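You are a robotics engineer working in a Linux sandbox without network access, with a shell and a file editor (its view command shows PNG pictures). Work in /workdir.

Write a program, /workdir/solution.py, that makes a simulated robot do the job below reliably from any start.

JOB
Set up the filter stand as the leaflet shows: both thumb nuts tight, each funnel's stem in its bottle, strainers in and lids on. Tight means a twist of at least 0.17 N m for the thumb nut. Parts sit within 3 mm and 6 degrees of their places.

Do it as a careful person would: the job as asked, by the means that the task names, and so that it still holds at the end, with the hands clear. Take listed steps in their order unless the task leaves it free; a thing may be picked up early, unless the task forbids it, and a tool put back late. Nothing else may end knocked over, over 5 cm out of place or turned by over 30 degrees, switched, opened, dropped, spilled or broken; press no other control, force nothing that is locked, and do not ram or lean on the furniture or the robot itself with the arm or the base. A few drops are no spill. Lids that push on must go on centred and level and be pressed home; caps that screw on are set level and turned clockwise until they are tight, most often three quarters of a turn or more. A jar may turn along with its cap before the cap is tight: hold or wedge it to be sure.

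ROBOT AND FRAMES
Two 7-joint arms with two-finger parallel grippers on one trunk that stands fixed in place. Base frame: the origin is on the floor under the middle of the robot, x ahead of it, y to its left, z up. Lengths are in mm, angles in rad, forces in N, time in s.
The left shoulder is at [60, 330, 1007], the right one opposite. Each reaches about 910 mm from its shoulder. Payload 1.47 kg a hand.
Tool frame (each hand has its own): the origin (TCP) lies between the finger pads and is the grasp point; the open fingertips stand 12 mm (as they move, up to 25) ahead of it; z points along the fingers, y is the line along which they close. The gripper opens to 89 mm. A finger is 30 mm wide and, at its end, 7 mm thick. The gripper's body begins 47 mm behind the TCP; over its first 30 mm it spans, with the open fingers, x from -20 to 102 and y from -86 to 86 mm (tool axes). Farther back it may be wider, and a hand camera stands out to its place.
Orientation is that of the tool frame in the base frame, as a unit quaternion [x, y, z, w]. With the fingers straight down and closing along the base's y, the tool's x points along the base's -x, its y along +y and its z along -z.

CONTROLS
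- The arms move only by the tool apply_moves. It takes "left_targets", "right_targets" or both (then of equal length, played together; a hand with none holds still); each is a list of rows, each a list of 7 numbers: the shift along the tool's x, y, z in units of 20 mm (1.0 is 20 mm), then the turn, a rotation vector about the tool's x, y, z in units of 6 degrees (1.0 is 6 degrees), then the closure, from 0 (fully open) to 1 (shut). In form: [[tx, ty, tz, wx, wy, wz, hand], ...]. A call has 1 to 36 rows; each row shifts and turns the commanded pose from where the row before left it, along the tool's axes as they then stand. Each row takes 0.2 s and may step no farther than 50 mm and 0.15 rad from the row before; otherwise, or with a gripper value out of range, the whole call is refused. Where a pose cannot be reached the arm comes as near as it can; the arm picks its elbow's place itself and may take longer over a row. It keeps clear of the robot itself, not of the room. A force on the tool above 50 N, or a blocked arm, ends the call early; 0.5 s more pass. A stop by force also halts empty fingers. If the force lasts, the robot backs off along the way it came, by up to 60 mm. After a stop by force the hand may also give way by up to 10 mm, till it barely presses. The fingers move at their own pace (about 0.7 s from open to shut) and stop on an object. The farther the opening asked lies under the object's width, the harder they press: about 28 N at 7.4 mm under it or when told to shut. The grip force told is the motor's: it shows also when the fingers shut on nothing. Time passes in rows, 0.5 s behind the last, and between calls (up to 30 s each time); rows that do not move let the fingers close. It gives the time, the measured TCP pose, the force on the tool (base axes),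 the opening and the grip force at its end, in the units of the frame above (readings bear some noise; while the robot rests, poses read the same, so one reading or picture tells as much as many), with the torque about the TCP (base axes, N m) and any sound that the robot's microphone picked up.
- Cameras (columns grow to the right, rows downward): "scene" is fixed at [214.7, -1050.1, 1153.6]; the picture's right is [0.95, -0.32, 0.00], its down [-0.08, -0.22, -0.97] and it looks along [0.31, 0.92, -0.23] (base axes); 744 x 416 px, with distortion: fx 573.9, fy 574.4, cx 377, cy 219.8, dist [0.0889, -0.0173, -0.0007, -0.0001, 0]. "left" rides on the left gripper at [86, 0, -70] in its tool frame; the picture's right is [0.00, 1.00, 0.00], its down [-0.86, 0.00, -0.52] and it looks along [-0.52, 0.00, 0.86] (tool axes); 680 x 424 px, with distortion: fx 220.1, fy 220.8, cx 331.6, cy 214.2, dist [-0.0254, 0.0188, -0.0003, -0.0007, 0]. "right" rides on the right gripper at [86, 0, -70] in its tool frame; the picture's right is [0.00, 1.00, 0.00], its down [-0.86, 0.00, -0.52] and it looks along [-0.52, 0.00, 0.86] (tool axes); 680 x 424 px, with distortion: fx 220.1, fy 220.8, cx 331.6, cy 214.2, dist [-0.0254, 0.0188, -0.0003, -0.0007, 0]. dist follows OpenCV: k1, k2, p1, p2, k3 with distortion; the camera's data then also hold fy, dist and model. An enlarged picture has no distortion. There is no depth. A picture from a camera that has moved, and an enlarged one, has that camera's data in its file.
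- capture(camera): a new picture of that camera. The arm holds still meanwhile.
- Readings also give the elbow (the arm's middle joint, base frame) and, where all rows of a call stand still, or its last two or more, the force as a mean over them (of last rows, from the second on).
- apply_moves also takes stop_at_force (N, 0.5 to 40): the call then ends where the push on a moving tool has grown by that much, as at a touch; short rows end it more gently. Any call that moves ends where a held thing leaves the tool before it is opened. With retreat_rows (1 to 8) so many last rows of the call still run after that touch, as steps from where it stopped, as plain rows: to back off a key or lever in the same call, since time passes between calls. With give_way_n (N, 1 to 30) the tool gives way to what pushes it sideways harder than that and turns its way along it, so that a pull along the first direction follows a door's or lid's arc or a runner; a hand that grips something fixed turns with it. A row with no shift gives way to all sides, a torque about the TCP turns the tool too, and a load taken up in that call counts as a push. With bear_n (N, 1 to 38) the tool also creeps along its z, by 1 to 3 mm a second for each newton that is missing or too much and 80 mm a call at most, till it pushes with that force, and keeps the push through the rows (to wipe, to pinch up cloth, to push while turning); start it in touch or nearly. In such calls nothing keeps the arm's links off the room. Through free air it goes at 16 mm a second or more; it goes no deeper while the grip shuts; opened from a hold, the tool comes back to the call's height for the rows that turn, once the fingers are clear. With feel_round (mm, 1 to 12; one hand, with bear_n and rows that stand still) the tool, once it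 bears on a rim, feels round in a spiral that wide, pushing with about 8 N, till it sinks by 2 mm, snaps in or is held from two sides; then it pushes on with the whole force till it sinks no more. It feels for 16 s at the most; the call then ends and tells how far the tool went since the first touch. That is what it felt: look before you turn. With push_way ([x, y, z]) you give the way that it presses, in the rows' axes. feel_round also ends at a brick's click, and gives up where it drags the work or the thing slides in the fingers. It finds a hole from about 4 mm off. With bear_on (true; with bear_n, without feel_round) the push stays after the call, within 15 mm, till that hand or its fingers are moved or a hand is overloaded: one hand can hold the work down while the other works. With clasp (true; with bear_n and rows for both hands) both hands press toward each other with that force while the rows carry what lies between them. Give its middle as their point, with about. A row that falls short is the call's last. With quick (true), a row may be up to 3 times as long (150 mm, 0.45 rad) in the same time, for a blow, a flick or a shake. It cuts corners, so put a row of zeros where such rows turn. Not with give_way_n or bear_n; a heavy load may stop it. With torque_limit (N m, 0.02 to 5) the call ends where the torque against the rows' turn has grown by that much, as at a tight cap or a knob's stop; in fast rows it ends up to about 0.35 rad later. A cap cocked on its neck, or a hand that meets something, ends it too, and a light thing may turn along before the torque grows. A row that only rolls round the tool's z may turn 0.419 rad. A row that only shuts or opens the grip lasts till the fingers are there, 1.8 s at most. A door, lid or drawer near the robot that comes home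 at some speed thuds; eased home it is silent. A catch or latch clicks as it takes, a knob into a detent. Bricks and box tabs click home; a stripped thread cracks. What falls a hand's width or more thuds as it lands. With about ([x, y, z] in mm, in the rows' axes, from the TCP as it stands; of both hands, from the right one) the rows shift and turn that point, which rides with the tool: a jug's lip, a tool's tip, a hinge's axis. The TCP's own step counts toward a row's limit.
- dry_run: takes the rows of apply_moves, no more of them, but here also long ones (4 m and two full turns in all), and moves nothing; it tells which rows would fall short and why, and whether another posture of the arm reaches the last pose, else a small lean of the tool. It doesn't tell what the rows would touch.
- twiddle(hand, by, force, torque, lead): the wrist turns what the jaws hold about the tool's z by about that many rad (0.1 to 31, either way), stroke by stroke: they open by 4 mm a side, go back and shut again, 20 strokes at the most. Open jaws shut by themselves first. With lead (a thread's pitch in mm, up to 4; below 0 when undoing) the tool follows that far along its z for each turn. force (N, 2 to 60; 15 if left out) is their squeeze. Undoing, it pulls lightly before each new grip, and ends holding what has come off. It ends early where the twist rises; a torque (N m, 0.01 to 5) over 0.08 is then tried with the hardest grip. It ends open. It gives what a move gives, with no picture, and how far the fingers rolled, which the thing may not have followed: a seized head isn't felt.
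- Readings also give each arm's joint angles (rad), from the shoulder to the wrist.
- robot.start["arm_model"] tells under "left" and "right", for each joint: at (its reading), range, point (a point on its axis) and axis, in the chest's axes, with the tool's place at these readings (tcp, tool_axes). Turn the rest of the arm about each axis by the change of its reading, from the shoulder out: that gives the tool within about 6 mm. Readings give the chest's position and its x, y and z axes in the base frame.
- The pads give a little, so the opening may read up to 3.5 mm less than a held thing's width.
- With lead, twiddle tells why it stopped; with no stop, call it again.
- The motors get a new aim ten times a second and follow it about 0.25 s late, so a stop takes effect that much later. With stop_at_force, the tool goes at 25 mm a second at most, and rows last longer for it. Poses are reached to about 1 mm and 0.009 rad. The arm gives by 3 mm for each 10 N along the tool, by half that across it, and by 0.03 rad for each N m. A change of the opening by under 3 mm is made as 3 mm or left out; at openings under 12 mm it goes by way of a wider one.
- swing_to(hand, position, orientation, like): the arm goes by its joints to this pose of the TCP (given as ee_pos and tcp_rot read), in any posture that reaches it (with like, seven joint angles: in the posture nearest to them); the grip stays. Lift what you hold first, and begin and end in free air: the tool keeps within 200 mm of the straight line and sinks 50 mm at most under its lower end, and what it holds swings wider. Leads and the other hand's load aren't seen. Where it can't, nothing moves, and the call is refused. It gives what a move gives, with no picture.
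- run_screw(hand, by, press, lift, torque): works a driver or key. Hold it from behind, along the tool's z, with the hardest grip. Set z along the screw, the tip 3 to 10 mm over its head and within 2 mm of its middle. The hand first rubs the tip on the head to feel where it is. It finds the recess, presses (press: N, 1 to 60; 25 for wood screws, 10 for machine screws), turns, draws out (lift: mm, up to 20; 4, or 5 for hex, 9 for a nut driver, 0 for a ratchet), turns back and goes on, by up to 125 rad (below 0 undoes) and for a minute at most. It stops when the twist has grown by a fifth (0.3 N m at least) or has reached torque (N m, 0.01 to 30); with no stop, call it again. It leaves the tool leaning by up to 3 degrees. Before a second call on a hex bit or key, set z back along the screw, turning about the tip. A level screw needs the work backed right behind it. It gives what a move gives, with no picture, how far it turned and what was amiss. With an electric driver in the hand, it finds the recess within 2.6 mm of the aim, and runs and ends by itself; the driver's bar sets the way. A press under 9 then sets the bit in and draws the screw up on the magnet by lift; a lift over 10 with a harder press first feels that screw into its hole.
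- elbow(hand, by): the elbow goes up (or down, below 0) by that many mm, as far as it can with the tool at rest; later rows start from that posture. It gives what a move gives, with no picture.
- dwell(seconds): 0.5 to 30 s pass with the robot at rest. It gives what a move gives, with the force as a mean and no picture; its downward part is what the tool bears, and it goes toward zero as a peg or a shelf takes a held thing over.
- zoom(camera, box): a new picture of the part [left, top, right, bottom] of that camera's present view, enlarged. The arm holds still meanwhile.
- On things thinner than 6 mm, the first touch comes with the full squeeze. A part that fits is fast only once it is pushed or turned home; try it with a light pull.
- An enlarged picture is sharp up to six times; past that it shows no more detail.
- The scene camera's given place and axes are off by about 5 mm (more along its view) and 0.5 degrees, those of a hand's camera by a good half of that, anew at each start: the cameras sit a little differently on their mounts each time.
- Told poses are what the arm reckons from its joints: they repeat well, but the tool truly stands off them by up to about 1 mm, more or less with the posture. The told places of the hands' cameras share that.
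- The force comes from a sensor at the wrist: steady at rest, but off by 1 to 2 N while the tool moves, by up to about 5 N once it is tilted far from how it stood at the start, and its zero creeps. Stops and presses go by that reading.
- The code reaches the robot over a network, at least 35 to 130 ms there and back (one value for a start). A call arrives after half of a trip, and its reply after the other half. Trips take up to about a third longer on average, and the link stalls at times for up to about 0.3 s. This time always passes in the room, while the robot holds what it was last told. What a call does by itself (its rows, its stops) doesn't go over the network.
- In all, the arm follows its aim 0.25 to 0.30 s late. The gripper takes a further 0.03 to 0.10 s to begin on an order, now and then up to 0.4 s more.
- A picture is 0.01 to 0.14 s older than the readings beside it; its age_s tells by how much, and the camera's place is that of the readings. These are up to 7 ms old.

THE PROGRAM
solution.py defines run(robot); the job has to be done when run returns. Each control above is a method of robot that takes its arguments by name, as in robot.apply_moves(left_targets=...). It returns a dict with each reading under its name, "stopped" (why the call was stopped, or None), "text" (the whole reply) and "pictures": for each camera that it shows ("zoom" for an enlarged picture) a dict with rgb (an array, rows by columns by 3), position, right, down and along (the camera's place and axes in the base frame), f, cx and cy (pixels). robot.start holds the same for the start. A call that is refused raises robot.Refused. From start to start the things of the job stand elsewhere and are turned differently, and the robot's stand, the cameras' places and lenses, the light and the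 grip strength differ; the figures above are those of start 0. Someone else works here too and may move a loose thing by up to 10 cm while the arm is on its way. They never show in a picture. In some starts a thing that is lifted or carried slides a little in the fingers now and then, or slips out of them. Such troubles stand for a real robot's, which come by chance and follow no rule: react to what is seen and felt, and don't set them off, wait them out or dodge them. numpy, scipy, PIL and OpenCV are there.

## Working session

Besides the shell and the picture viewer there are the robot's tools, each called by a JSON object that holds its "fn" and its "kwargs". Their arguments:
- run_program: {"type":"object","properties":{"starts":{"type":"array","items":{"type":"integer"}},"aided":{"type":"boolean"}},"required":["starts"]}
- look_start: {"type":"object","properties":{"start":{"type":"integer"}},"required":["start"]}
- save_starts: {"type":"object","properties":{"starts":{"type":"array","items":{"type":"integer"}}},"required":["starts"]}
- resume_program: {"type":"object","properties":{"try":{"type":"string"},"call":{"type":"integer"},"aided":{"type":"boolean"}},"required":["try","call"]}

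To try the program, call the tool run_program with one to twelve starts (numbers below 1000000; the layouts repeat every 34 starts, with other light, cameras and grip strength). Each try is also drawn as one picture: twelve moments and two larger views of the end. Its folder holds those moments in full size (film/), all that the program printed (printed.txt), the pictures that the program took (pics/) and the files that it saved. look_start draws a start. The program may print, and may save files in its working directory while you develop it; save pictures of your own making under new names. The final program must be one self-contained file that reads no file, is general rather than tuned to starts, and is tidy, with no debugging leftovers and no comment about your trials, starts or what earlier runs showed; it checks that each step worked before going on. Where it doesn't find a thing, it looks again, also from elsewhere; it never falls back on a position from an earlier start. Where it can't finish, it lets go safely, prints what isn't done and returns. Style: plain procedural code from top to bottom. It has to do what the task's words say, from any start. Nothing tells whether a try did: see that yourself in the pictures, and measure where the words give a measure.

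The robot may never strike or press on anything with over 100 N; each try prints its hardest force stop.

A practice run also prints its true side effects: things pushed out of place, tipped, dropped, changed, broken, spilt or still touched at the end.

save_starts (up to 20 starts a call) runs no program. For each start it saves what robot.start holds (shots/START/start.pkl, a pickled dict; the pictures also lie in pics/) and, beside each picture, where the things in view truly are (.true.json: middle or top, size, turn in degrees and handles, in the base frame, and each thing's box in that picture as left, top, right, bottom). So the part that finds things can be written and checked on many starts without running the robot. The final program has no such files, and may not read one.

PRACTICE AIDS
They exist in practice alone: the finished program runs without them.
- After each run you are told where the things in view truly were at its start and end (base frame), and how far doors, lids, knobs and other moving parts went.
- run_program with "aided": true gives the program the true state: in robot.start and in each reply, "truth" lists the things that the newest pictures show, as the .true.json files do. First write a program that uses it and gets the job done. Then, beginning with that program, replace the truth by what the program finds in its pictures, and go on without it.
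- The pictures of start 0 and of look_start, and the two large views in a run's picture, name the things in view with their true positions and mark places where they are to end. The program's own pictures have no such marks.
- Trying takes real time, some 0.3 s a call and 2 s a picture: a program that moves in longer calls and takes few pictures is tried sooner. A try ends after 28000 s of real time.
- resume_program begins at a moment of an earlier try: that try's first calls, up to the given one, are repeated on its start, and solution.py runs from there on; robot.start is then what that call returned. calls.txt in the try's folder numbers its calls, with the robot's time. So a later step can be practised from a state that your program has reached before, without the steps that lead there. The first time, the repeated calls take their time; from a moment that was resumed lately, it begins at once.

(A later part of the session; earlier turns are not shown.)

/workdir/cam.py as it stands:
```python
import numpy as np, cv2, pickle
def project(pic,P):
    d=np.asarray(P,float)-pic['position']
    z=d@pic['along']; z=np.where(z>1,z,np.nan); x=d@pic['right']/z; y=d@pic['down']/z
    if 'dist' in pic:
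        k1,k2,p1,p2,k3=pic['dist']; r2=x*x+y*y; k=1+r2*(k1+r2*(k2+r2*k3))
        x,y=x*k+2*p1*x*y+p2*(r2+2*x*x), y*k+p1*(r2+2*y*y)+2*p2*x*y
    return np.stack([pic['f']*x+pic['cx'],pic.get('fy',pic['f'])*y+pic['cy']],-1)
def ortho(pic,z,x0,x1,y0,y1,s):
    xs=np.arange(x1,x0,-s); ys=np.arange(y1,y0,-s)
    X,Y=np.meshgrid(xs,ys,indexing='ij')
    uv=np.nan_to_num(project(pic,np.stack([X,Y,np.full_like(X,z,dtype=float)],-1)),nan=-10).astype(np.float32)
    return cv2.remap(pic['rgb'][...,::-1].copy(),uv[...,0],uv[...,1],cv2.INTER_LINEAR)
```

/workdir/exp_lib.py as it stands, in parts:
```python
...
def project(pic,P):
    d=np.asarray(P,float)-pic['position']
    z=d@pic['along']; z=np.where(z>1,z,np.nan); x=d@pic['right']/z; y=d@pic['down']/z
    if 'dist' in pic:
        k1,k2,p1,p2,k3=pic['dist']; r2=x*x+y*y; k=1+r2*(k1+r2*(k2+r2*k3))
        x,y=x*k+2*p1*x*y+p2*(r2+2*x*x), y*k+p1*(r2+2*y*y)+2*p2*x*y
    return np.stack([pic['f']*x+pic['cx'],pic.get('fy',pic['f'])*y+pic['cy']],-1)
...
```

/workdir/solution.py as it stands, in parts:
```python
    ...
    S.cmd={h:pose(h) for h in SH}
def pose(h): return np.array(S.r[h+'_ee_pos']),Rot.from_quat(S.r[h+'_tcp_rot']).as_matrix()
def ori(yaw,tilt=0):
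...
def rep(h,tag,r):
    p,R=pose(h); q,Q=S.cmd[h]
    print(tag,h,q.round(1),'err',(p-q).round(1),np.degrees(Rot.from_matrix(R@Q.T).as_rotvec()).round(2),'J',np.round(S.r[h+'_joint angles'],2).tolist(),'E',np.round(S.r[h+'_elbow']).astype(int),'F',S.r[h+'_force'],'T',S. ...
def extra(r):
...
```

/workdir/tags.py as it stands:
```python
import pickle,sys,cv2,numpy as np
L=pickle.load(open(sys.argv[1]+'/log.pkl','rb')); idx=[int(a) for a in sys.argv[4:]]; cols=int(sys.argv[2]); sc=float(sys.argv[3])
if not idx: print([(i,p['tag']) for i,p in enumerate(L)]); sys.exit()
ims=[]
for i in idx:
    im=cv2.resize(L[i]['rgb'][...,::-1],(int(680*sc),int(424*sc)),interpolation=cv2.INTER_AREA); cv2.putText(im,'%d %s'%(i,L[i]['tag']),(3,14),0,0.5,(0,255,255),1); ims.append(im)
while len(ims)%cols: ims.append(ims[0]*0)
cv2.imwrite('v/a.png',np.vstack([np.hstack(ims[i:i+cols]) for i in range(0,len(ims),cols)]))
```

View /workdir/v/a.png

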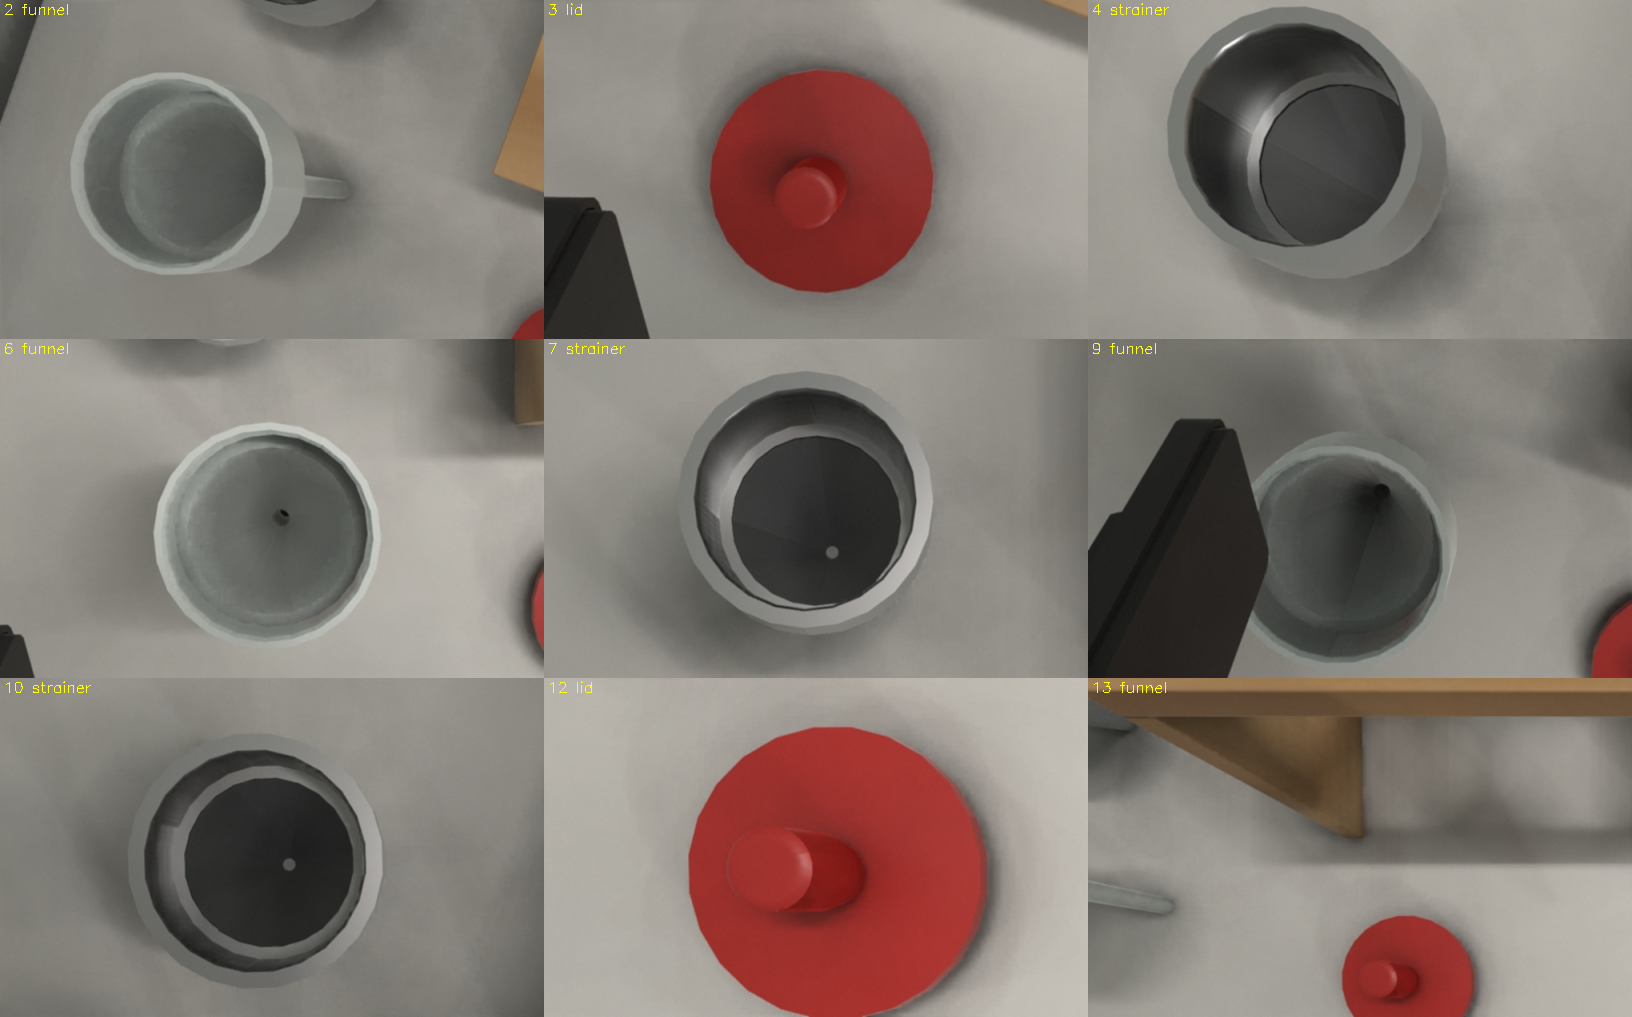

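```bash
cd /workdir; python3 tags.py runs/005_start2 3 0.8 16 17 19 20 21 22 24 25 26 28 29 30 31 33 34
```

```text
(no output)
```

View /workdir/v/a.png

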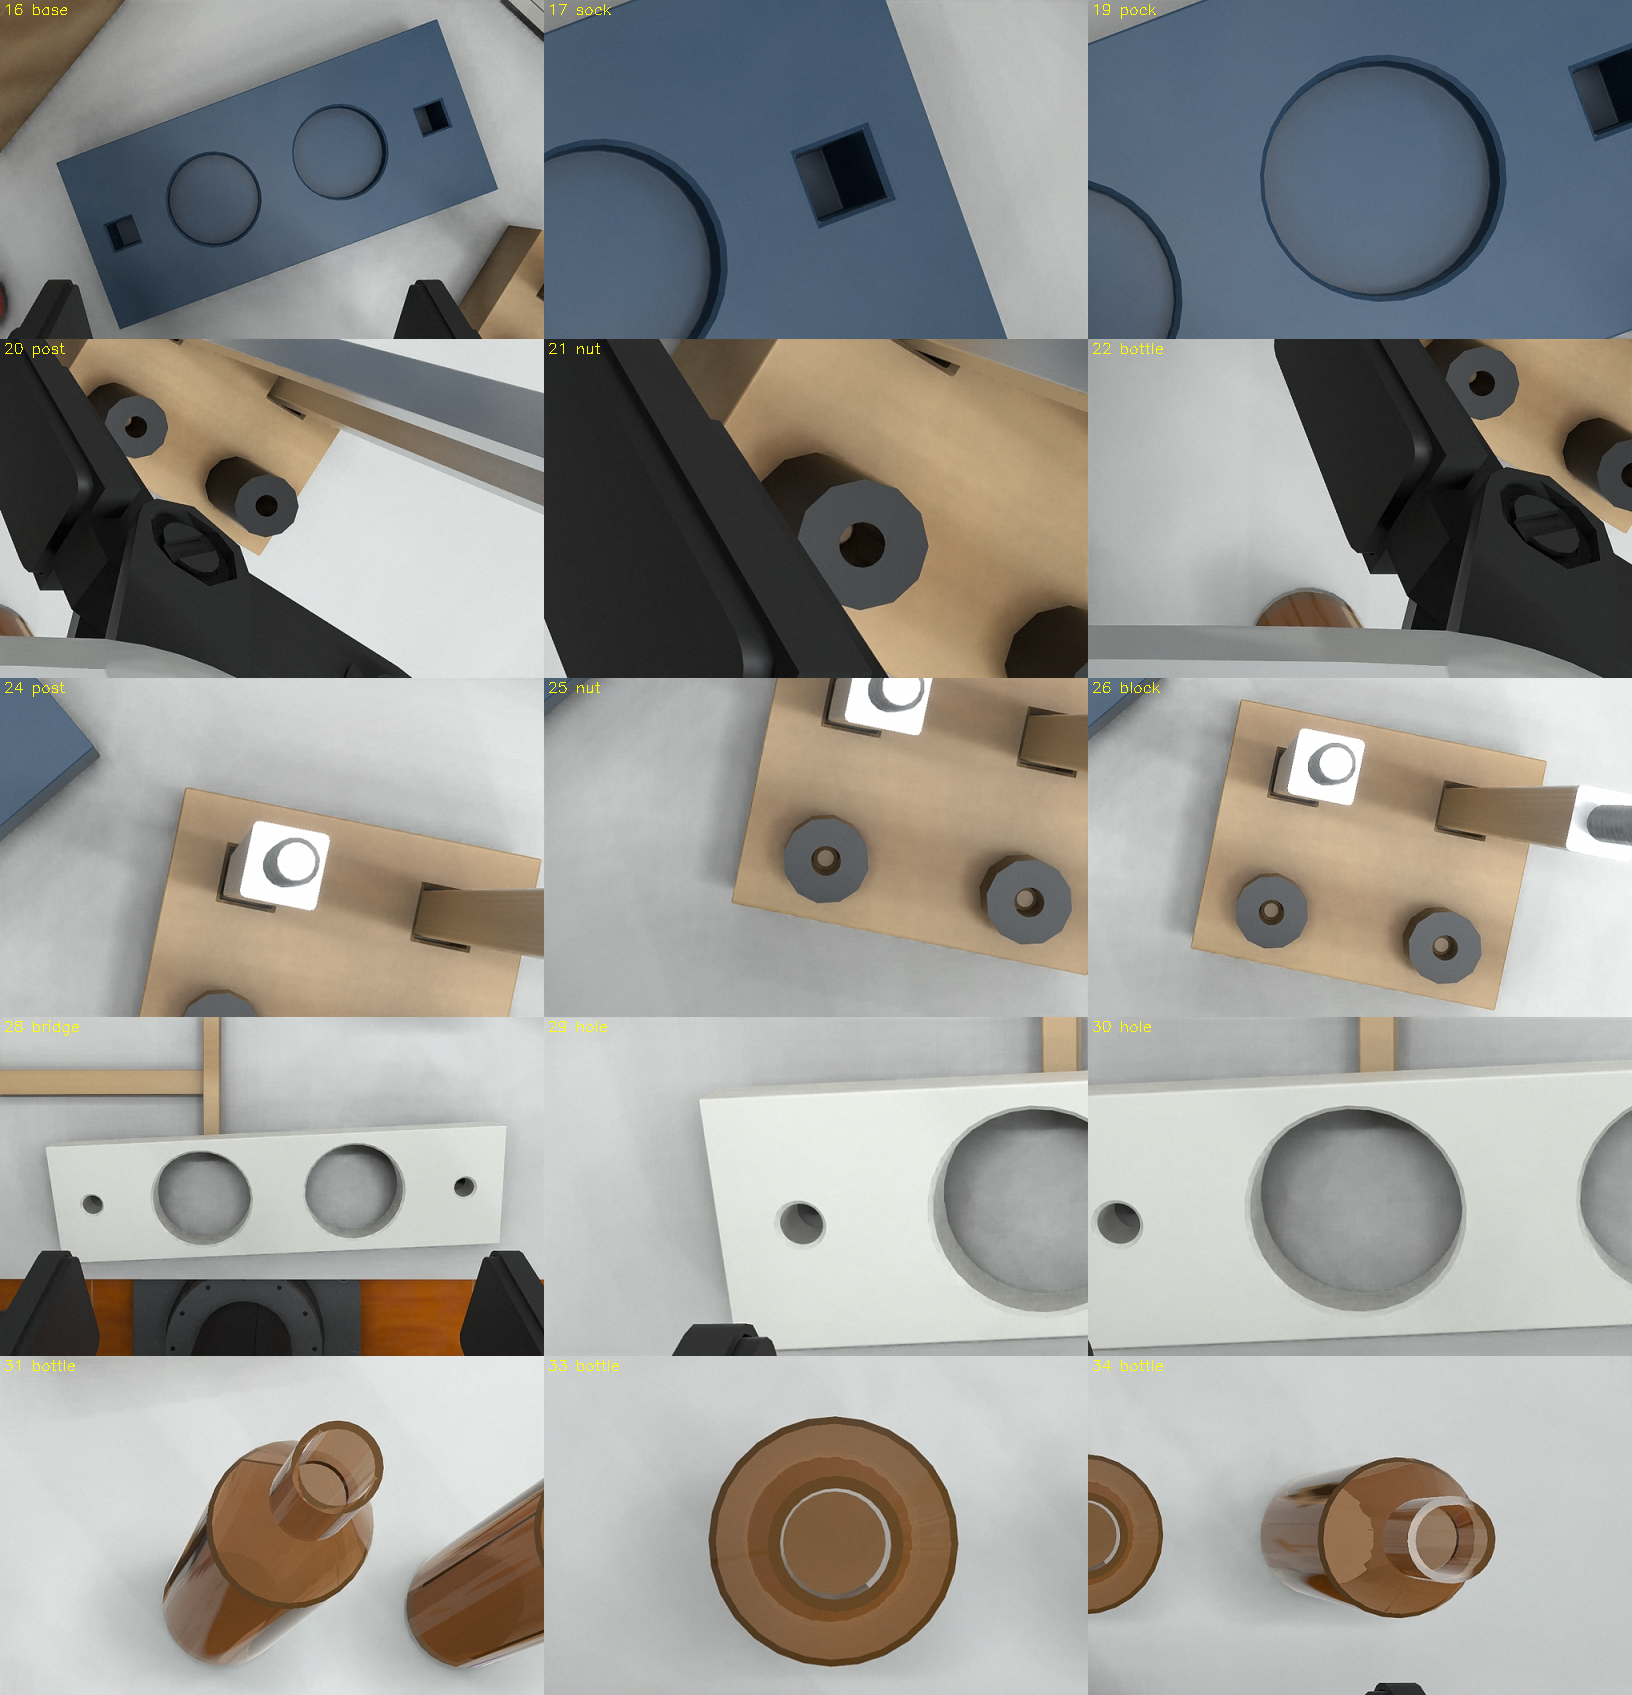

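```bash
cd /workdir
cat > meas.py <<'E'
from cam import *
def plane(pic,O,U,V,a0,a1,b0,b1,s):
    A,B=np.meshgrid(np.arange(a0,a1,s),np.arange(b1,b0,-s))
    P=np.array(O,float)+A[...,None]*np.array(U,float)+B[...,None]*np.array(V,float)
    uv=np.nan_to_num(project(pic,P),nan=-10).astype(np.float32)
    im=cv2.remap(pic['rgb'][...,::-1].copy(),uv[...,0],uv[...,1],cv2.INTER_CUBIC)
    ov=im.copy()
    for a in range(int(np.ceil(a0/10))*10,int(a1),10):
        x=int((a-a0)/s); cv2.line(ov,(x,0),(x,im.shape[0]),(0,255,255)); cv2.putText(im,str(a),(x+1,10),0,0.35,(0,0,0))
    for b in range(int(np.ceil(b0/10))*10,int(b1),10):
        y=int((b1-b)/s); cv2.line(ov,(0,y),(im.shape[1],y),(0,255,255)); cv2.putText(im,str(b),(1,y-1),0,0.35,(0,0,0))
    return cv2.addWeighted(im,0.75,ov,0.25,0)
E
python3 - <<'E'
from meas import *
import json
def load(n):
    p={k:np.array(v) for k,v in json.load(open(f'runs/003_start2/pics/{n}.json')).items()}; p['rgb']=cv2.imread(f'runs/003_start2/pics/{n}.png')[...,::-1]; return p
def side(n,xy,h,off=(0,0)):
    p=load(n); v=np.array([*xy,0.])-p['position']; v[2]=0; v/=np.linalg.norm(v); U=np.array([v[1],-v[0],0])
    return plane(p,np.array([*xy,740.])+U*off[0]+np.array([0,0,off[1]]),U,[0,0,1],-35,35,h-120,h,0.2)
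ims=[side('010_zoom',(459,-216),110),side('011_zoom',(453,456),110),side('012_zoom',(751,349),110),side('011_zoom',(420,346),110),side('004_zoom',(629,-65),200),side('007_zoom',(583,-72),110)]
cv2.imwrite('v/a.png',np.vstack([np.hstack(ims[:3]),np.hstack(ims[3:])]))
L=pickle.load(open('runs/005_start2/log.pkl','rb'))
a=np.radians(150);U=[np.cos(a),np.sin(a),0];V=[-np.sin(a),np.cos(a),0]
i1=plane(L[16],[580,89,764],U,V,-120,120,-55,55,0.15)
a=np.radians(93);t=np.radians(11);U=np.array([np.cos(a),np.sin(a),0]);V=np.array([-np.sin(a)*np.cos(t),np.cos(a)*np.cos(t),-np.sin(t)])
i2=plane(L[28],np.array([346,-52,752])+6*np.cross(U,V),U,V,-120,120,-40,40,0.15)
cv2.imwrite('v/b.png',np.vstack([i1,i2]))
E
```

```text
(no output)
```

View /workdir/v/a.png

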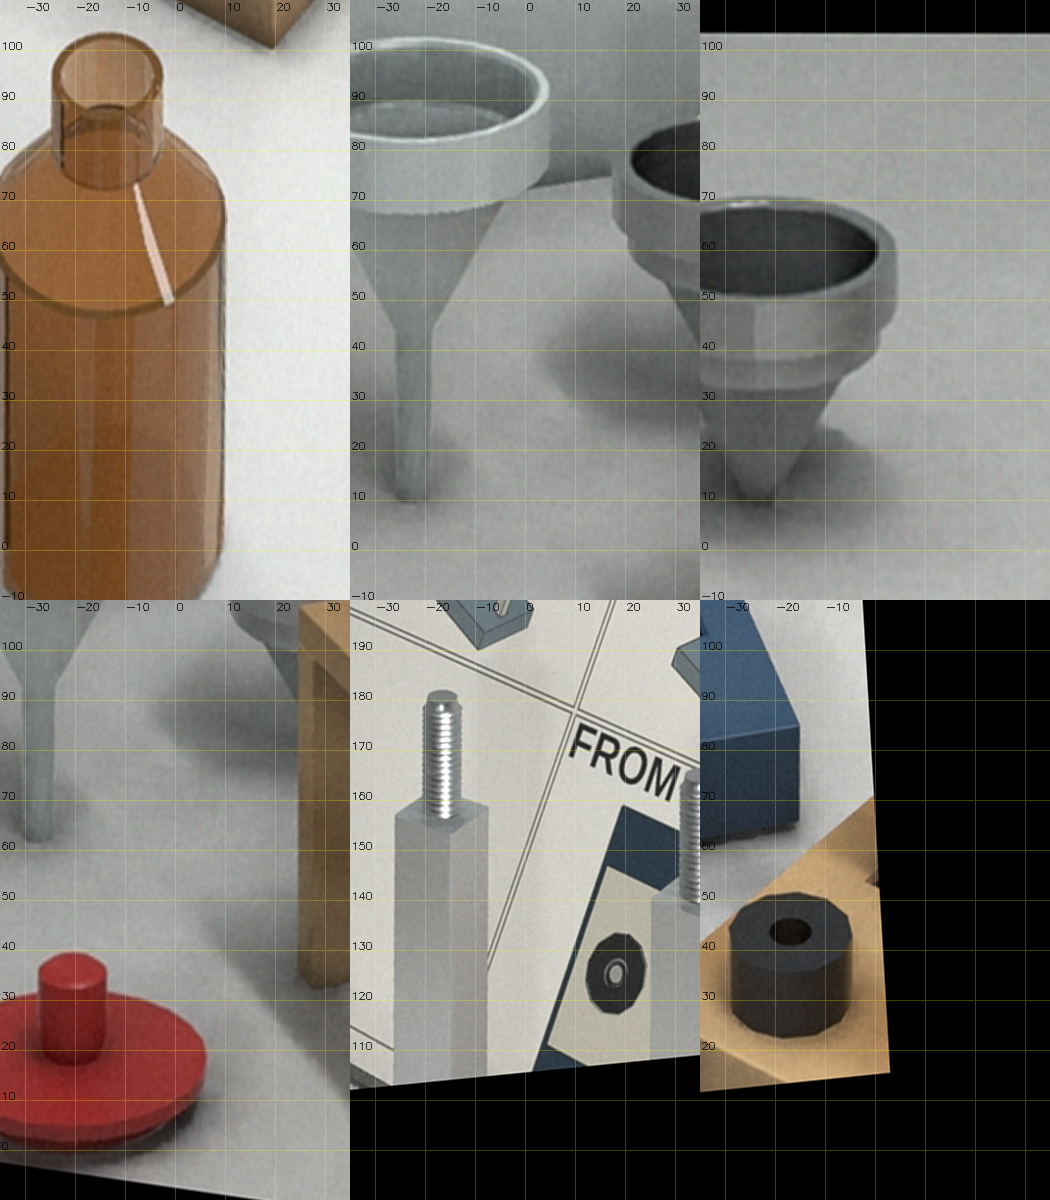

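View /workdir/v/b.png

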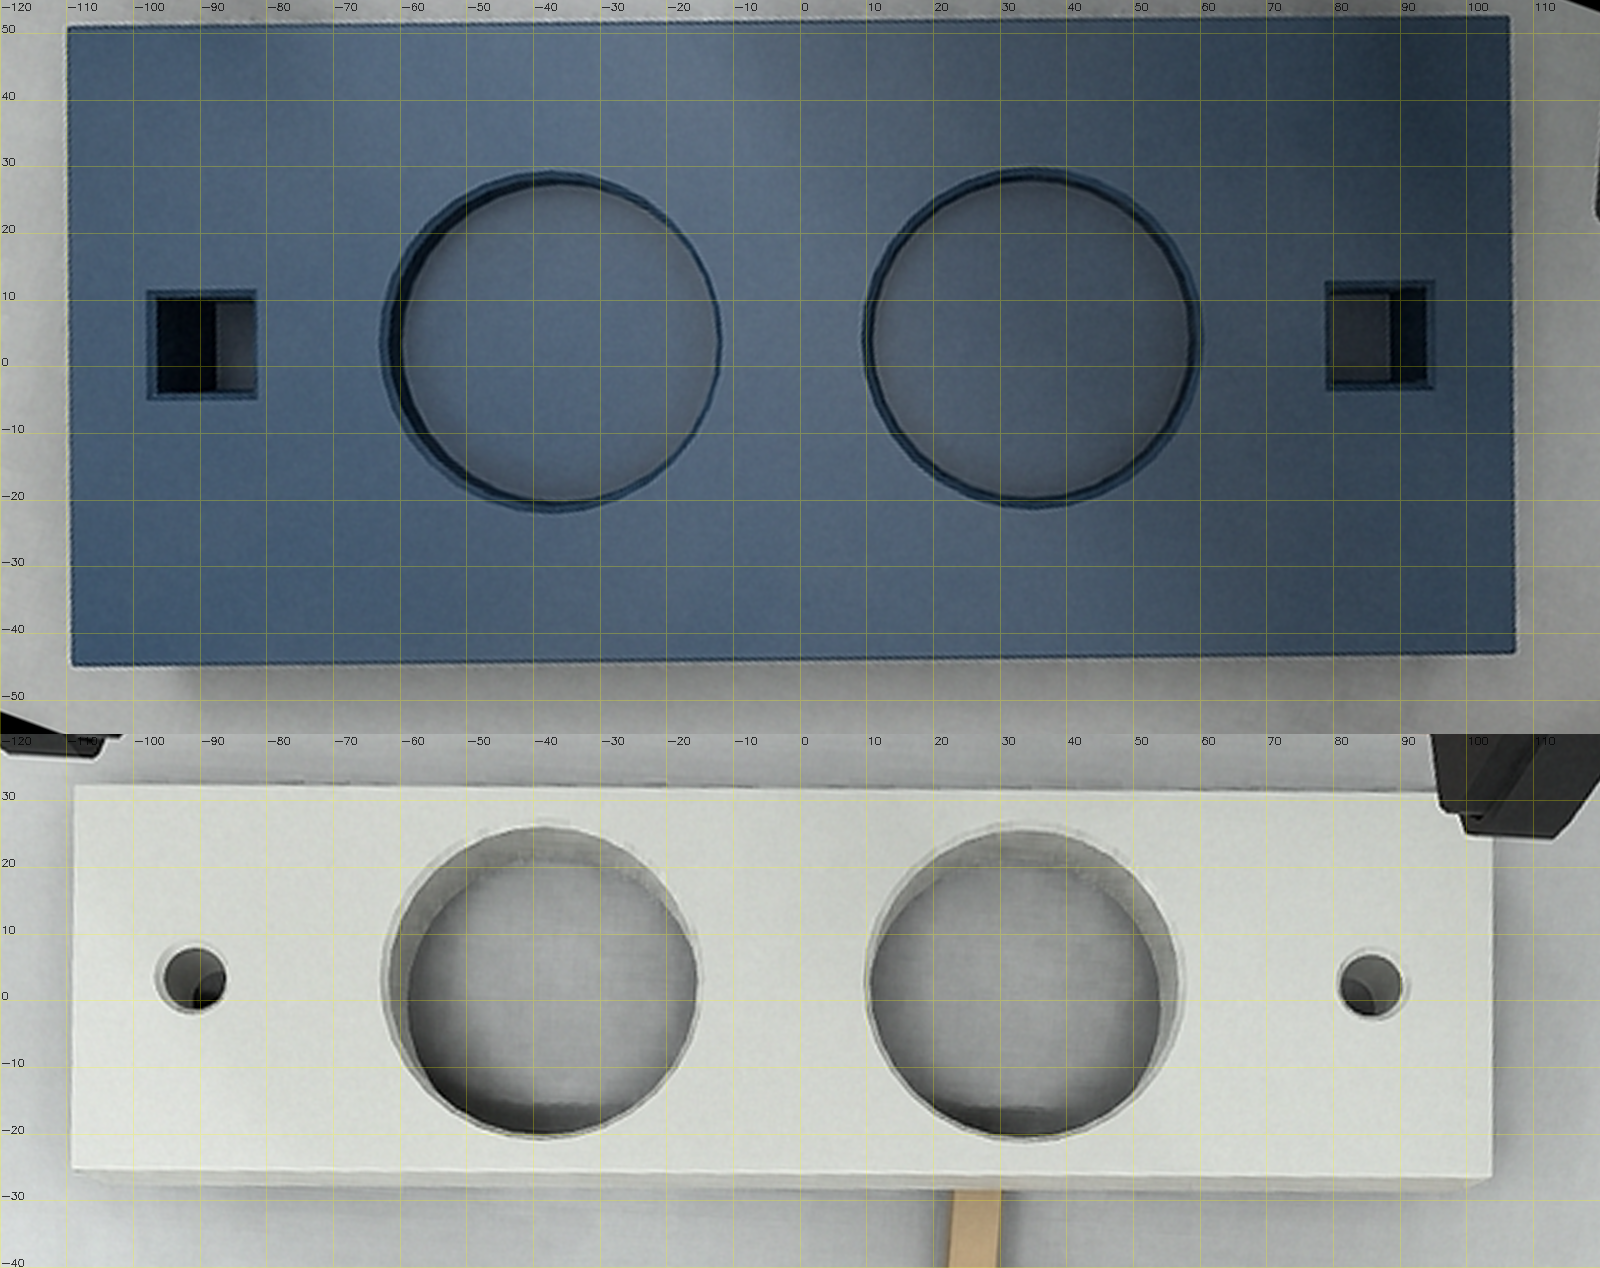

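```bash
cd /workdir
mkdir -p src; cat > src/10_head.py <<'E'
"""Sets up the filter stand in the leaflet's order: bottles, posts, bridge, nuts, funnels, strainers, lids.

Lengths are in mm, angles in rad. A pose is a 4 x 4 matrix; a part's own frame has its origin
under the middle of its foot and z up.
"""
import itertools
from types import SimpleNamespace

import cv2
import numpy as np
from scipy import ndimage, optimize
from scipy.spatial.transform import Rotation

DEG = np.pi / 180
UP = np.array([0.0, 0.0, 1.0])
HANDS = ("left", "right")
TABLE = 740.0

E
cat > src/20_shapes.py <<'E'

# ---------------------------------------------------------------- poses

def frame(position=(0, 0, 0), turn=(0, 0, 0)):
    pose = np.eye(4)
    pose[:3, :3] = Rotation.from_rotvec(np.array(turn, float)).as_matrix()
    pose[:3, 3] = position
    return pose


def upright(x, y, z, yaw=0.0):
    return frame((x, y, z), (0, 0, yaw))


def inverse(pose):
    return np.linalg.inv(pose)


def carry(pose, points):
    return np.asarray(points, float) @ pose[:3, :3].T + pose[:3, 3]


def shifted(pose, shift):
    return frame(shift) @ pose


def turned(pose, turn, point):
    return frame(point, turn) @ frame(-np.asarray(point, float)) @ pose


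def turn_of(pose):
    return Rotation.from_matrix(pose[:3, :3]).as_rotvec()


def yaw_of(pose):
    return np.arctan2(pose[1, 0], pose[0, 0])


def lean_of(pose):
    return np.arccos(np.clip(pose[2, 2], -1, 1))


def wrap(angle, period=2 * np.pi):
    return (angle + period / 2) % period - period / 2


def norm(vectors):
    return np.linalg.norm(vectors, axis=-1)


# ---------------------------------------------------------------- shapes of the parts

def lathe(levels, x=0.0, y=0.0, solid=True):
    """A round body or hole; levels are (z, radius)."""
    z, radius = np.array(levels, float).T
    return SimpleNamespace(round=True, z=z, a=radius, b=radius, at=np.array([x, y, 0.0]), solid=solid)


def prism(levels, x=0.0, y=0.0, solid=True):
    """A four-sided body or hole; levels are (z, half length, half width)."""
    z, a, b = np.array(levels, float).T
    return SimpleNamespace(round=False, z=z, a=a, b=b, at=np.array([x, y, 0.0]), solid=solid)


POST_X, BOTTLE_X = 88.0, 36.0
SHAPES = {
    "base": [prism([(0, 108, 48), (24, 108, 48)])]
    + [lathe([(19, 24.6), (23, 24.6), (24, 25.6)], s * BOTTLE_X, solid=False) for s in (-1, 1)]
    + [prism([(6, 7.2, 7.2), (23, 7.2, 7.2), (24, 8.2, 8.2)], s * POST_X, solid=False) for s in (-1, 1)],
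    "bridge": [prism([(0, 106, 29), (12, 106, 29)])]
    + [lathe([(0, 23.2), (11, 23.2), (12, 24.2)], s * BOTTLE_X, solid=False) for s in (-1, 1)]
    + [lathe([(0, 4.7), (11, 4.7), (12, 5.7)], s * POST_X, solid=False) for s in (-1, 1)],
    "bottle": [lathe([(0, 24), (64, 24), (78, 11.3), (92, 11.3)]), lathe([(78, 9.3), (92, 9.3)], solid=False)],
    "post": [prism([(0, 7, 7), (146, 7, 7)]), lathe([(146, 4), (169, 4), (170, 3)])],
    "nut": [lathe([(0, 12.2), (13, 12.2)]), lathe([(0, 4.2), (13, 4.2)], solid=False)],
    "funnel": [lathe([(0, 3.5), (34, 3.7), (64, 22.7), (68, 22.7)]), lathe([(68, 27), (82, 27)]),
               lathe([(36, 2), (68, 22), (68.1, 24), (82, 24)], solid=False)],
    "strainer": [lathe([(0, 2), (30, 19)]), lathe([(30, 23), (38, 23)]), lathe([(38, 27), (51, 27)]),
                 lathe([(3, 1.5), (38, 19.5)], solid=False), lathe([(38, 23.2), (51, 23.2)], solid=False)],
    "lid": [lathe([(0, 23), (6, 23)]), lathe([(6, 27), (9.5, 27)]), lathe([(9.5, 7), (27, 7)])],
    "block": [prism([(0, 55, 45), (26, 55, 45)])],
    "rack": [prism([(0, 78, 78), (78, 78, 78)])]
    + [lathe([(72, 23.5), (78, 23.5)], 40 * s, 40 * t, solid=False) for s in (-1, 1) for t in (-1, 1)],
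}


def depth_in(body, points):
    """About how deep the points lie in a body; below zero outside of it."""
    x, y, z = np.moveaxis(points - body.at, -1, 0)
    a, b = np.interp(z, body.z, body.a), np.interp(z, body.z, body.b)
    side = a - np.hypot(x, y) if body.round else np.minimum(a - abs(x), b - abs(y))
    beyond = 0 if body.solid else 1.0
    return np.minimum(side, np.minimum(z - body.z[0], body.z[-1] - z) + beyond)


def hidden(kind, points, eye):
    """Which points (in a part's frame) that part hides from the eye."""
    way = eye - points
    way /= norm(way)[:, None]
    samples = points[:, None] + way[:, None] * (0.6 * 1.13 ** np.arange(48))[:, None]
    inside = np.zeros(samples.shape[:2], bool)
    for body in SHAPES[kind]:
        if body.solid:
            inside |= depth_in(body, samples) > 0.12
        else:
            inside &= depth_in(body, samples) < -0.12
    return inside.any(axis=1)


def outline(kind, eye, spacing):
    """Points and directions of the edges that a part shows to an eye given in its frame."""
    points, ways = [], []

    def line(p, q):
        count = max(1, int(norm(q - p) / spacing))
        if norm(q - p) > 2:
            points.append(p + np.outer((np.arange(count) + 0.5) / count, q - p))
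            ways.append(np.tile((q - p) / norm(q - p), (count, 1)))

    for body in SHAPES[kind]:
        if body.round:
            offset = eye - body.at
            for z, radius in zip(body.z, body.a):
                angle = np.linspace(0, 2 * np.pi, max(10, int(2 * np.pi * radius / spacing)), endpoint=False)
                points.append(body.at + np.c_[radius * np.cos(angle), radius * np.sin(angle), z + 0 * angle])
                ways.append(np.c_[-np.sin(angle), np.cos(angle), 0 * angle])
            for i in range(len(body.z) - 1 if body.solid else 0):
                slope = (body.a[i + 1] - body.a[i]) / (body.z[i + 1] - body.z[i])
                cosine = (body.a[i] + slope * (offset[2] - body.z[i])) / (norm(offset[:2]) + 1e-6)
                for sign in (-1, 1) if abs(cosine) < 1 else ():
                    angle = np.arctan2(offset[1], offset[0]) + sign * np.arccos(cosine)
                    line(*[body.at + (body.a[j] * np.cos(angle), body.a[j] * np.sin(angle), body.z[j])
                           for j in (i, i + 1)])
        else:
            corners = [[body.at + (s * a, t * b, z) for s, t in ((1, 1), (-1, 1), (-1, -1), (1, -1))]
                       for z, a, b in zip(body.z, body.a, body.b)]
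            for i, k in itertools.product(range(len(corners)), range(4)):
                line(corners[i][k - 1], corners[i][k])
                if i:
                    line(corners[i - 1][k], corners[i][k])
    points, ways = np.vstack(points), np.vstack(ways)
    seen = ~hidden(kind, points, eye)
    return points[seen], ways[seen]


def tip_reach(width):
    """How far the fingertips stand ahead of the TCP at this opening."""
    return np.sqrt(55.0 ** 2 - (width / 2 - 9.0) ** 2) - 30.0


def hand_boxes(width):
    """The gripper as boxes (low corner, high corner) in the tool frame."""
    tip, half = tip_reach(width), width / 2
    boxes = [((-38, -62, -200), (38, 62, -62)), ((60, -24, -105), (104, 24, -55))]
    for sign in (-1, 1):
        for x, inner, outer, back, front in ((15, 0, 8, 22, 0), (15, 0, 13, 42, 22), (14, 2, 28, 62, 40),
                                             (16, -half + 10, 40, 95, 58)):
            y = sorted((sign * (half + inner), sign * (half + outer)))
            boxes.append(((-x, y[0], tip - back), (x, y[1], tip - front)))
    return np.array(boxes, float)


def behind_boxes(boxes, points, eye):
    way = (points - eye)[:, None]
    way = np.where(abs(way) < 1e-9, 1e-9, way)
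    low, high = (boxes[:, 0] - eye) / way, (boxes[:, 1] - eye) / way
    enter, leave = np.minimum(low, high).max(axis=2), np.maximum(low, high).min(axis=2)
    return ((enter < leave) & (enter < 1) & (leave > 0)).any(axis=1)

E
cat > src/30_fit.py <<'E'

# ---------------------------------------------------------------- fitting shapes to pictures

def project(view, points):
    """Pixels and depths of points of the room."""
    local = carry(inverse(view.pose), points)
    depth = local[..., 2]
    x, y = np.moveaxis(local[..., :2] / np.maximum(depth, 1.0)[..., None], -1, 0)
    k1, k2, p1, p2, k3 = view.dist
    r2 = np.minimum(x * x + y * y, 4.0)
    gain = 1 + r2 * (k1 + r2 * (k2 + r2 * k3))
    u = x * gain + 2 * p1 * x * y + p2 * (r2 + 2 * x * x)
    v = y * gain + p1 * (r2 + 2 * y * y) + 2 * p2 * x * y
    pixels = np.stack([view.fx * u + view.cx, view.fy * v + view.cy], axis=-1)
    return np.where(depth[..., None] > 10, pixels, -1e4), depth


def sample(image, pixels):
    return cv2.remap(image, pixels.astype(np.float32), None, cv2.INTER_LINEAR)


def make_view(picture, correction, tool=None, width=0.0):
    told = np.eye(4)
    told[:3] = np.c_[picture["right"], picture["down"], picture["along"], picture["position"]]
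    told[:3, :3] = Rotation.from_matrix(told[:3, :3]).as_matrix()
    return SimpleNamespace(told=told, pose=told @ correction, tool=tool, width=width, rgb=picture["rgb"],
                           fx=picture["f"], fy=picture.get("fy", picture["f"]), cx=picture["cx"], cy=picture["cy"],
                           dist=picture.get("dist", (0, 0, 0, 0, 0)), slopes=None)


def slopes_of(view):
    """The picture's colour slopes along its columns and rows, and the slope that mere grain gives."""
    if view.slopes is None:
        smooth = cv2.GaussianBlur(np.log(view.rgb.astype(np.float32) + 30), (0, 0), 1.0)
        du, dv = cv2.Scharr(smooth, cv2.CV_32F, 1, 0) / 32, cv2.Scharr(smooth, cv2.CV_32F, 0, 1) / 32
        view.slopes = du, dv, max(0.004, 3 * np.percentile(norm(du[::3, ::3]), 40))
    return view.slopes


def in_sight(view, points, others=()):
    """Which points the picture shows, neither behind the gripper nor behind one of the other parts."""
    pixels, _ = project(view, points)
    size = np.array(view.rgb.shape[1::-1])
    seen = ((pixels > 3) & (pixels < size - 4)).all(axis=1)
    eye = view.pose[:3, 3]
    if view.tool is not None:
        local = inverse(view.tool)
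        seen &= ~behind_boxes(np.delete(hand_boxes(view.width), 1, axis=0), carry(local, points), carry(local, eye))
    for other in others:
        local = inverse(other.pose)
        if seen.any():
            seen[seen] = ~hidden(other.kind, carry(local, points[seen]), carry(local, eye))
    return seen


def find_edges(view, kind, pose, reach, others, spacing):
    """For each visible point of a part's outline: the picture's edges within reach across it.

    Gives the points, the direction in the room in which each is measured, the edges' offsets (mm),
    their weights and the size of a pixel there; None if the part is out of sight.
    """
    points, ways = outline(kind, carry(inverse(pose), view.pose[:3, 3]), spacing)
    points, ways = carry(pose, points), ways @ pose[:3, :3].T
    across = np.cross(ways, points - view.pose[:3, 3])
    seen = in_sight(view, points, others) & (norm(across) > 0.15 * norm(points - view.pose[:3, 3]))
    if seen.sum() < 8:
        return None
    points, ways, across = points[seen], ways[seen], across[seen] / norm(across[seen])[:, None]
    pixels, _ = project(view, points)
    along = project(view, points + 0.1 * ways)[0] - pixels
    along /= norm(along)[:, None]
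    normal = along[:, ::-1] * (1, -1)
    scale = ((project(view, points + 0.1 * across)[0] - pixels) * normal).sum(axis=1) * 10
    normal, scale = normal * np.sign(scale)[:, None], abs(scale)
    count = int(min(120, reach * np.median(scale))) + 4
    steps = np.arange(-count, count + 1)
    du, dv, grain = slopes_of(view)
    line = pixels[:, None] + steps[:, None] * normal[:, None]
    gu, gv = [sum(sample(d, line + t * along[:, None]) for t in (-1.5, 0, 1.5)) / 3 for d in (du, dv)]
    strength = norm(gu * normal[:, None, :1] + gv * normal[:, None, 1:])
    askew = norm(gu * along[:, None, :1] + gv * along[:, None, 1:])
    before, here, after = strength[:, :-2], strength[:, 1:-1], strength[:, 2:]
    weight = here ** 2 / (here ** 2 + grain ** 2 + 6 * askew[:, 1:-1] ** 2) * (0.6 + 0.4 * here / (here + 6 * grain))
    weight *= (here > before) & (here >= after)
    offset = steps[1:-1] + 0.5 * (before - after) / np.minimum(before - 2 * here + after, -1e-9)
    best = np.argsort(-weight, axis=1)[:, :int(5 + reach)]
    weight, offset = np.take_along_axis(weight, best, 1), np.take_along_axis(offset, best, 1)
    return points, across, np.where(weight > 0, offset, 0) / scale[:, None], weight, 1 / scale


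def agreement(moves, offset, weight, width):
    """How well each outline point, moved across by so much, lies on an edge of the picture."""
    return weight * np.exp(-0.5 * ((offset - moves[..., None]) / width[:, None]) ** 2)


def fit(kind, pose, views, freedom, others=(), pivot=None, spacing=2.0):
    """The pose near the given one at which a part's outline lies best on the pictures' edges.

    freedom has a row (shift, turn) for each way in which the part may be off, as long as it may be off.
    Gives the pose, the share of the visible outline that lies on edges, and that outline's length.
    """
    freedom = np.array(freedom, float)
    pivot = carry(pose, (0, 0, max(body.z[-1] for body in SHAPES[kind]))) if pivot is None else pivot
    random = np.random.default_rng(0)
    start, total, score, length = pose, np.zeros(len(freedom)), 0.0, 0.0
    size = max(body.a.max() + norm(body.at) for body in SHAPES[kind])
    reach = (norm(freedom[:, :3]) + size * norm(freedom[:, 3:])).max() * 1.3
    for stage, widths in enumerate(((1.0, 0.7), (0.6, 0.4), (0.3, 0.25, 0.2))):
        found = [find_edges(view, kind, pose, (reach, 3.0, 1.5)[stage], others, spacing * (1.5, 1, 1)[stage])
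                 for view in views]
        found = [edges for edges in found if edges is not None]
        if not found:
            return start, 0.0, 0.0
        columns = min(edges[2].shape[1] for edges in found)
        points, across, pixel = (np.concatenate([edges[i] for edges in found]) for i in (0, 1, 4))
        offset, weight = (np.vstack([edges[i][:, :columns] for edges in found]) for i in (2, 3))
        centre = pivot + total @ freedom[:, :3]
        effect = np.c_[across, np.cross(points - centre, across)] @ freedom.T
        trials = np.zeros((1, len(freedom)))
        if stage == 0:
            trials = np.vstack([trials, random.uniform(-1, 1, (400 * len(freedom), len(freedom)))])
            trials[1::2] *= 0.5
            blur = np.hypot(max(0.8, reach / 10), 0.6 * pixel)
            grid = np.linspace(-reach * 1.5, reach * 1.5, 121)
            table = agreement(np.tile(grid[:, None], (1, len(points))), offset, weight, blur).max(axis=2)
            index = np.clip(np.rint((trials @ effect.T - grid[0]) / (grid[1] - grid[0])), 0, 120).astype(int)
            trials = trials[np.argsort(-table[index, np.arange(len(points))].sum(axis=1))[:10]]
        elif stage == 1:
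            nudge = 1.0 / np.maximum(abs(effect).mean(axis=0) * 1.5, 1.0)
            trials = np.vstack([trials, np.diag(nudge), -np.diag(nudge)])
        for width in np.repeat(widths, 3):
            blur = np.hypot(width, 0.5 * pixel)
            match = agreement(trials @ effect.T, offset, weight, blur)
            pull = match / (match.sum(axis=2, keepdims=True) + 0.1) * weight / blur[:, None] ** 2
            stiffness = np.einsum("ni,tn,nj->tij", effect, pull.sum(axis=2), effect, optimize=True)
            force = (pull * offset).sum(axis=2) @ effect - 4 * total
            trials = np.linalg.solve(stiffness + 4 * np.eye(len(freedom)), force[..., None])[..., 0]
        scores = agreement(trials @ effect.T, offset, weight, blur).max(axis=2).mean(axis=1)
        step = trials[scores.argmax()] @ freedom
        total = total + trials[scores.argmax()]
        pose = shifted(turned(pose, step[3:], centre), step[:3])
        score, length = scores.max(), len(points) * spacing
    return pose, score, length


def free(x=0.0, y=0.0, z=0.0, roll=0.0, pitch=0.0, yaw=0.0, axes=np.eye(4)):
    """Rows of freedom for fit: shifts (mm) along and turns (degrees) about the axes of a pose."""
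    rows = np.diag([x, y, z, roll * DEG, pitch * DEG, yaw * DEG])
    rows = rows[rows.any(axis=1)]
    return np.c_[rows[:, :3] @ axes[:3, :3].T, rows[:, 3:] @ axes[:3, :3].T]

E
cat > dbg.py <<'E'
import pickle,glob,time
def draw(view,items,sc=1.0,txt=''):
    im=cv2.resize(view.rgb[...,::-1].copy(),None,fx=sc,fy=sc,interpolation=cv2.INTER_AREA if sc<1 else cv2.INTER_CUBIC)
    for kind,pose,*o in items:
        P,_=outline(kind,carry(inverse(pose),view.pose[:3,3]),1.5); P=carry(pose,P)
        s=in_sight(view,P,o[0] if o else ()); uv,_=project(view,P)
        for (u,v),k in zip((uv+0.5)*sc-0.5,s):
            if abs(u)<5000 and abs(v)<5000: cv2.circle(im,(int(round(u*8)),int(round(v*8))),6,(0,255,0) if k else (0,0,255),-1,cv2.LINE_AA,3)
    cv2.putText(im,txt,(3,14),0,0.45,(0,0,0),3);cv2.putText(im,txt,(3,14),0,0.45,(0,255,255),1)
    return im
def sheet(ims,cols,name='v/a.png'):
    h=max(i.shape[0] for i in ims); w=max(i.shape[1] for i in ims)
    M=np.zeros(((len(ims)+cols-1)//cols*h,cols*w,3),np.uint8)
    for k,i in enumerate(ims): M[k//cols*h:k//cols*h+i.shape[0],k%cols*w:k%cols*w+i.shape[1]]=i
    cv2.imwrite(name,M)
def pstr(p): return '%s r%s'%(p[:3,3].round(2),(turn_of(p)/DEG).round(2))
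def oldview(p,corr=None):
    h=p['hand']; t=frame(p['read'][h+'_ee_pos']); t[:3,:3]=Rotation.from_quat(p['read'][h+'_tcp_rot']).as_matrix()
    return make_view(p,np.eye(4) if corr is None else corr,t,p['read'][h+'_gripper_width'])
np.set_printoptions(suppress=True,linewidth=200)
E
cat > lib.py <<'E'
import glob
for _f in sorted(glob.glob('/workdir/src/[1-8]*.py'))+['/workdir/dbg.py']: exec(compile(open(_f).read(),_f,'exec'))
E
cat > t1.py <<'E'
from lib import *
L=pickle.load(open('runs/005_start2/log.pkl','rb'))
ims=[]
for i,kind,p,fr in [(16,'base',upright(580,89,740,150*DEG),free(8,8,5,1,1,2)),(15,'base',upright(580,89,740,150*DEG),free(8,8,5,1,1,2)),(2,'funnel',upright(453,456,740),free(8,8,4)),(6,'funnel',upright(453,456,740),free(8,8,4)),(4,'strainer',upright(530,471,740),free(8,8,4)),(12,'lid',upright(420,346,740),free(8,8,4)),
   (28,'bridge',upright(346,-52,746,93*DEG),free(8,8,6,15,5,3,upright(0,0,0,93*DEG))),(31,'bottle',upright(460,-122,740),free(8,8,4)),(26,'nut',upright(583,-72,766),free(8,8)),(26,'post',upright(638,-124,746,-81*DEG),free(8,8,0,0,0,3)),(26,'post',upright(629,-65,746,-81*DEG),free(8,8,0,0,0,3)),(34,'bottle',upright(459,-216,740),free(8,8,4))]:
    v=oldview(L[i]); t=time.time(); q,s,n=fit(kind,p,[v],fr); print(i,kind,pstr(q),round(s,2),n,round(time.time()-t,2))
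    ims.append(draw(v,[(kind,q)],0.8,'%d %.2f'%(i,s)))
sheet(ims,3)
E
python3 t1.py
```

```text
16 base [579.07  85.   740.42] r[ -0.56  -0.17 150.46] 0.6 1876.0 0.16
15 base [578.8   85.71 740.08] r[ -1.47   0.26 150.44] 0.53 1876.0 0.1
2 funnel [449.1  455.41 739.24] r[0. 0. 0.] 0.47 718.0 0.05
6 funnel [448.45 456.41 740.13] r[0. 0. 0.] 0.4 818.0 0.05
4 strainer [527.56 470.49 738.67] r[0. 0. 0.] 0.42 670.0 0.05
12 lid [416.33 346.75 738.74] r[0. 0. 0.] 0.66 328.0 0.03
28 bridge [344.52 -54.59 746.51] r[-9.55 -9.72 92.33] 0.57 1626.0 0.15
31 bottle [ 458.56 -125.52  739.85] r[0. 0. 0.] 0.61 532.0 0.03
26 nut [581.72 -75.42 766.  ] r[0. 0. 0.] 0.64 148.0 0.02
26 post [ 637.43 -128.27  746.  ] r[  0.     0.   -79.73] 0.53 540.0 0.03
26 post [627.91 -68.1  746.  ] r[  0.     0.   -80.87] 0.61 140.0 0.02
34 bottle [ 456.37 -219.9   739.87] r[0. 0. 0.] 0.63 540.0 0.03
```

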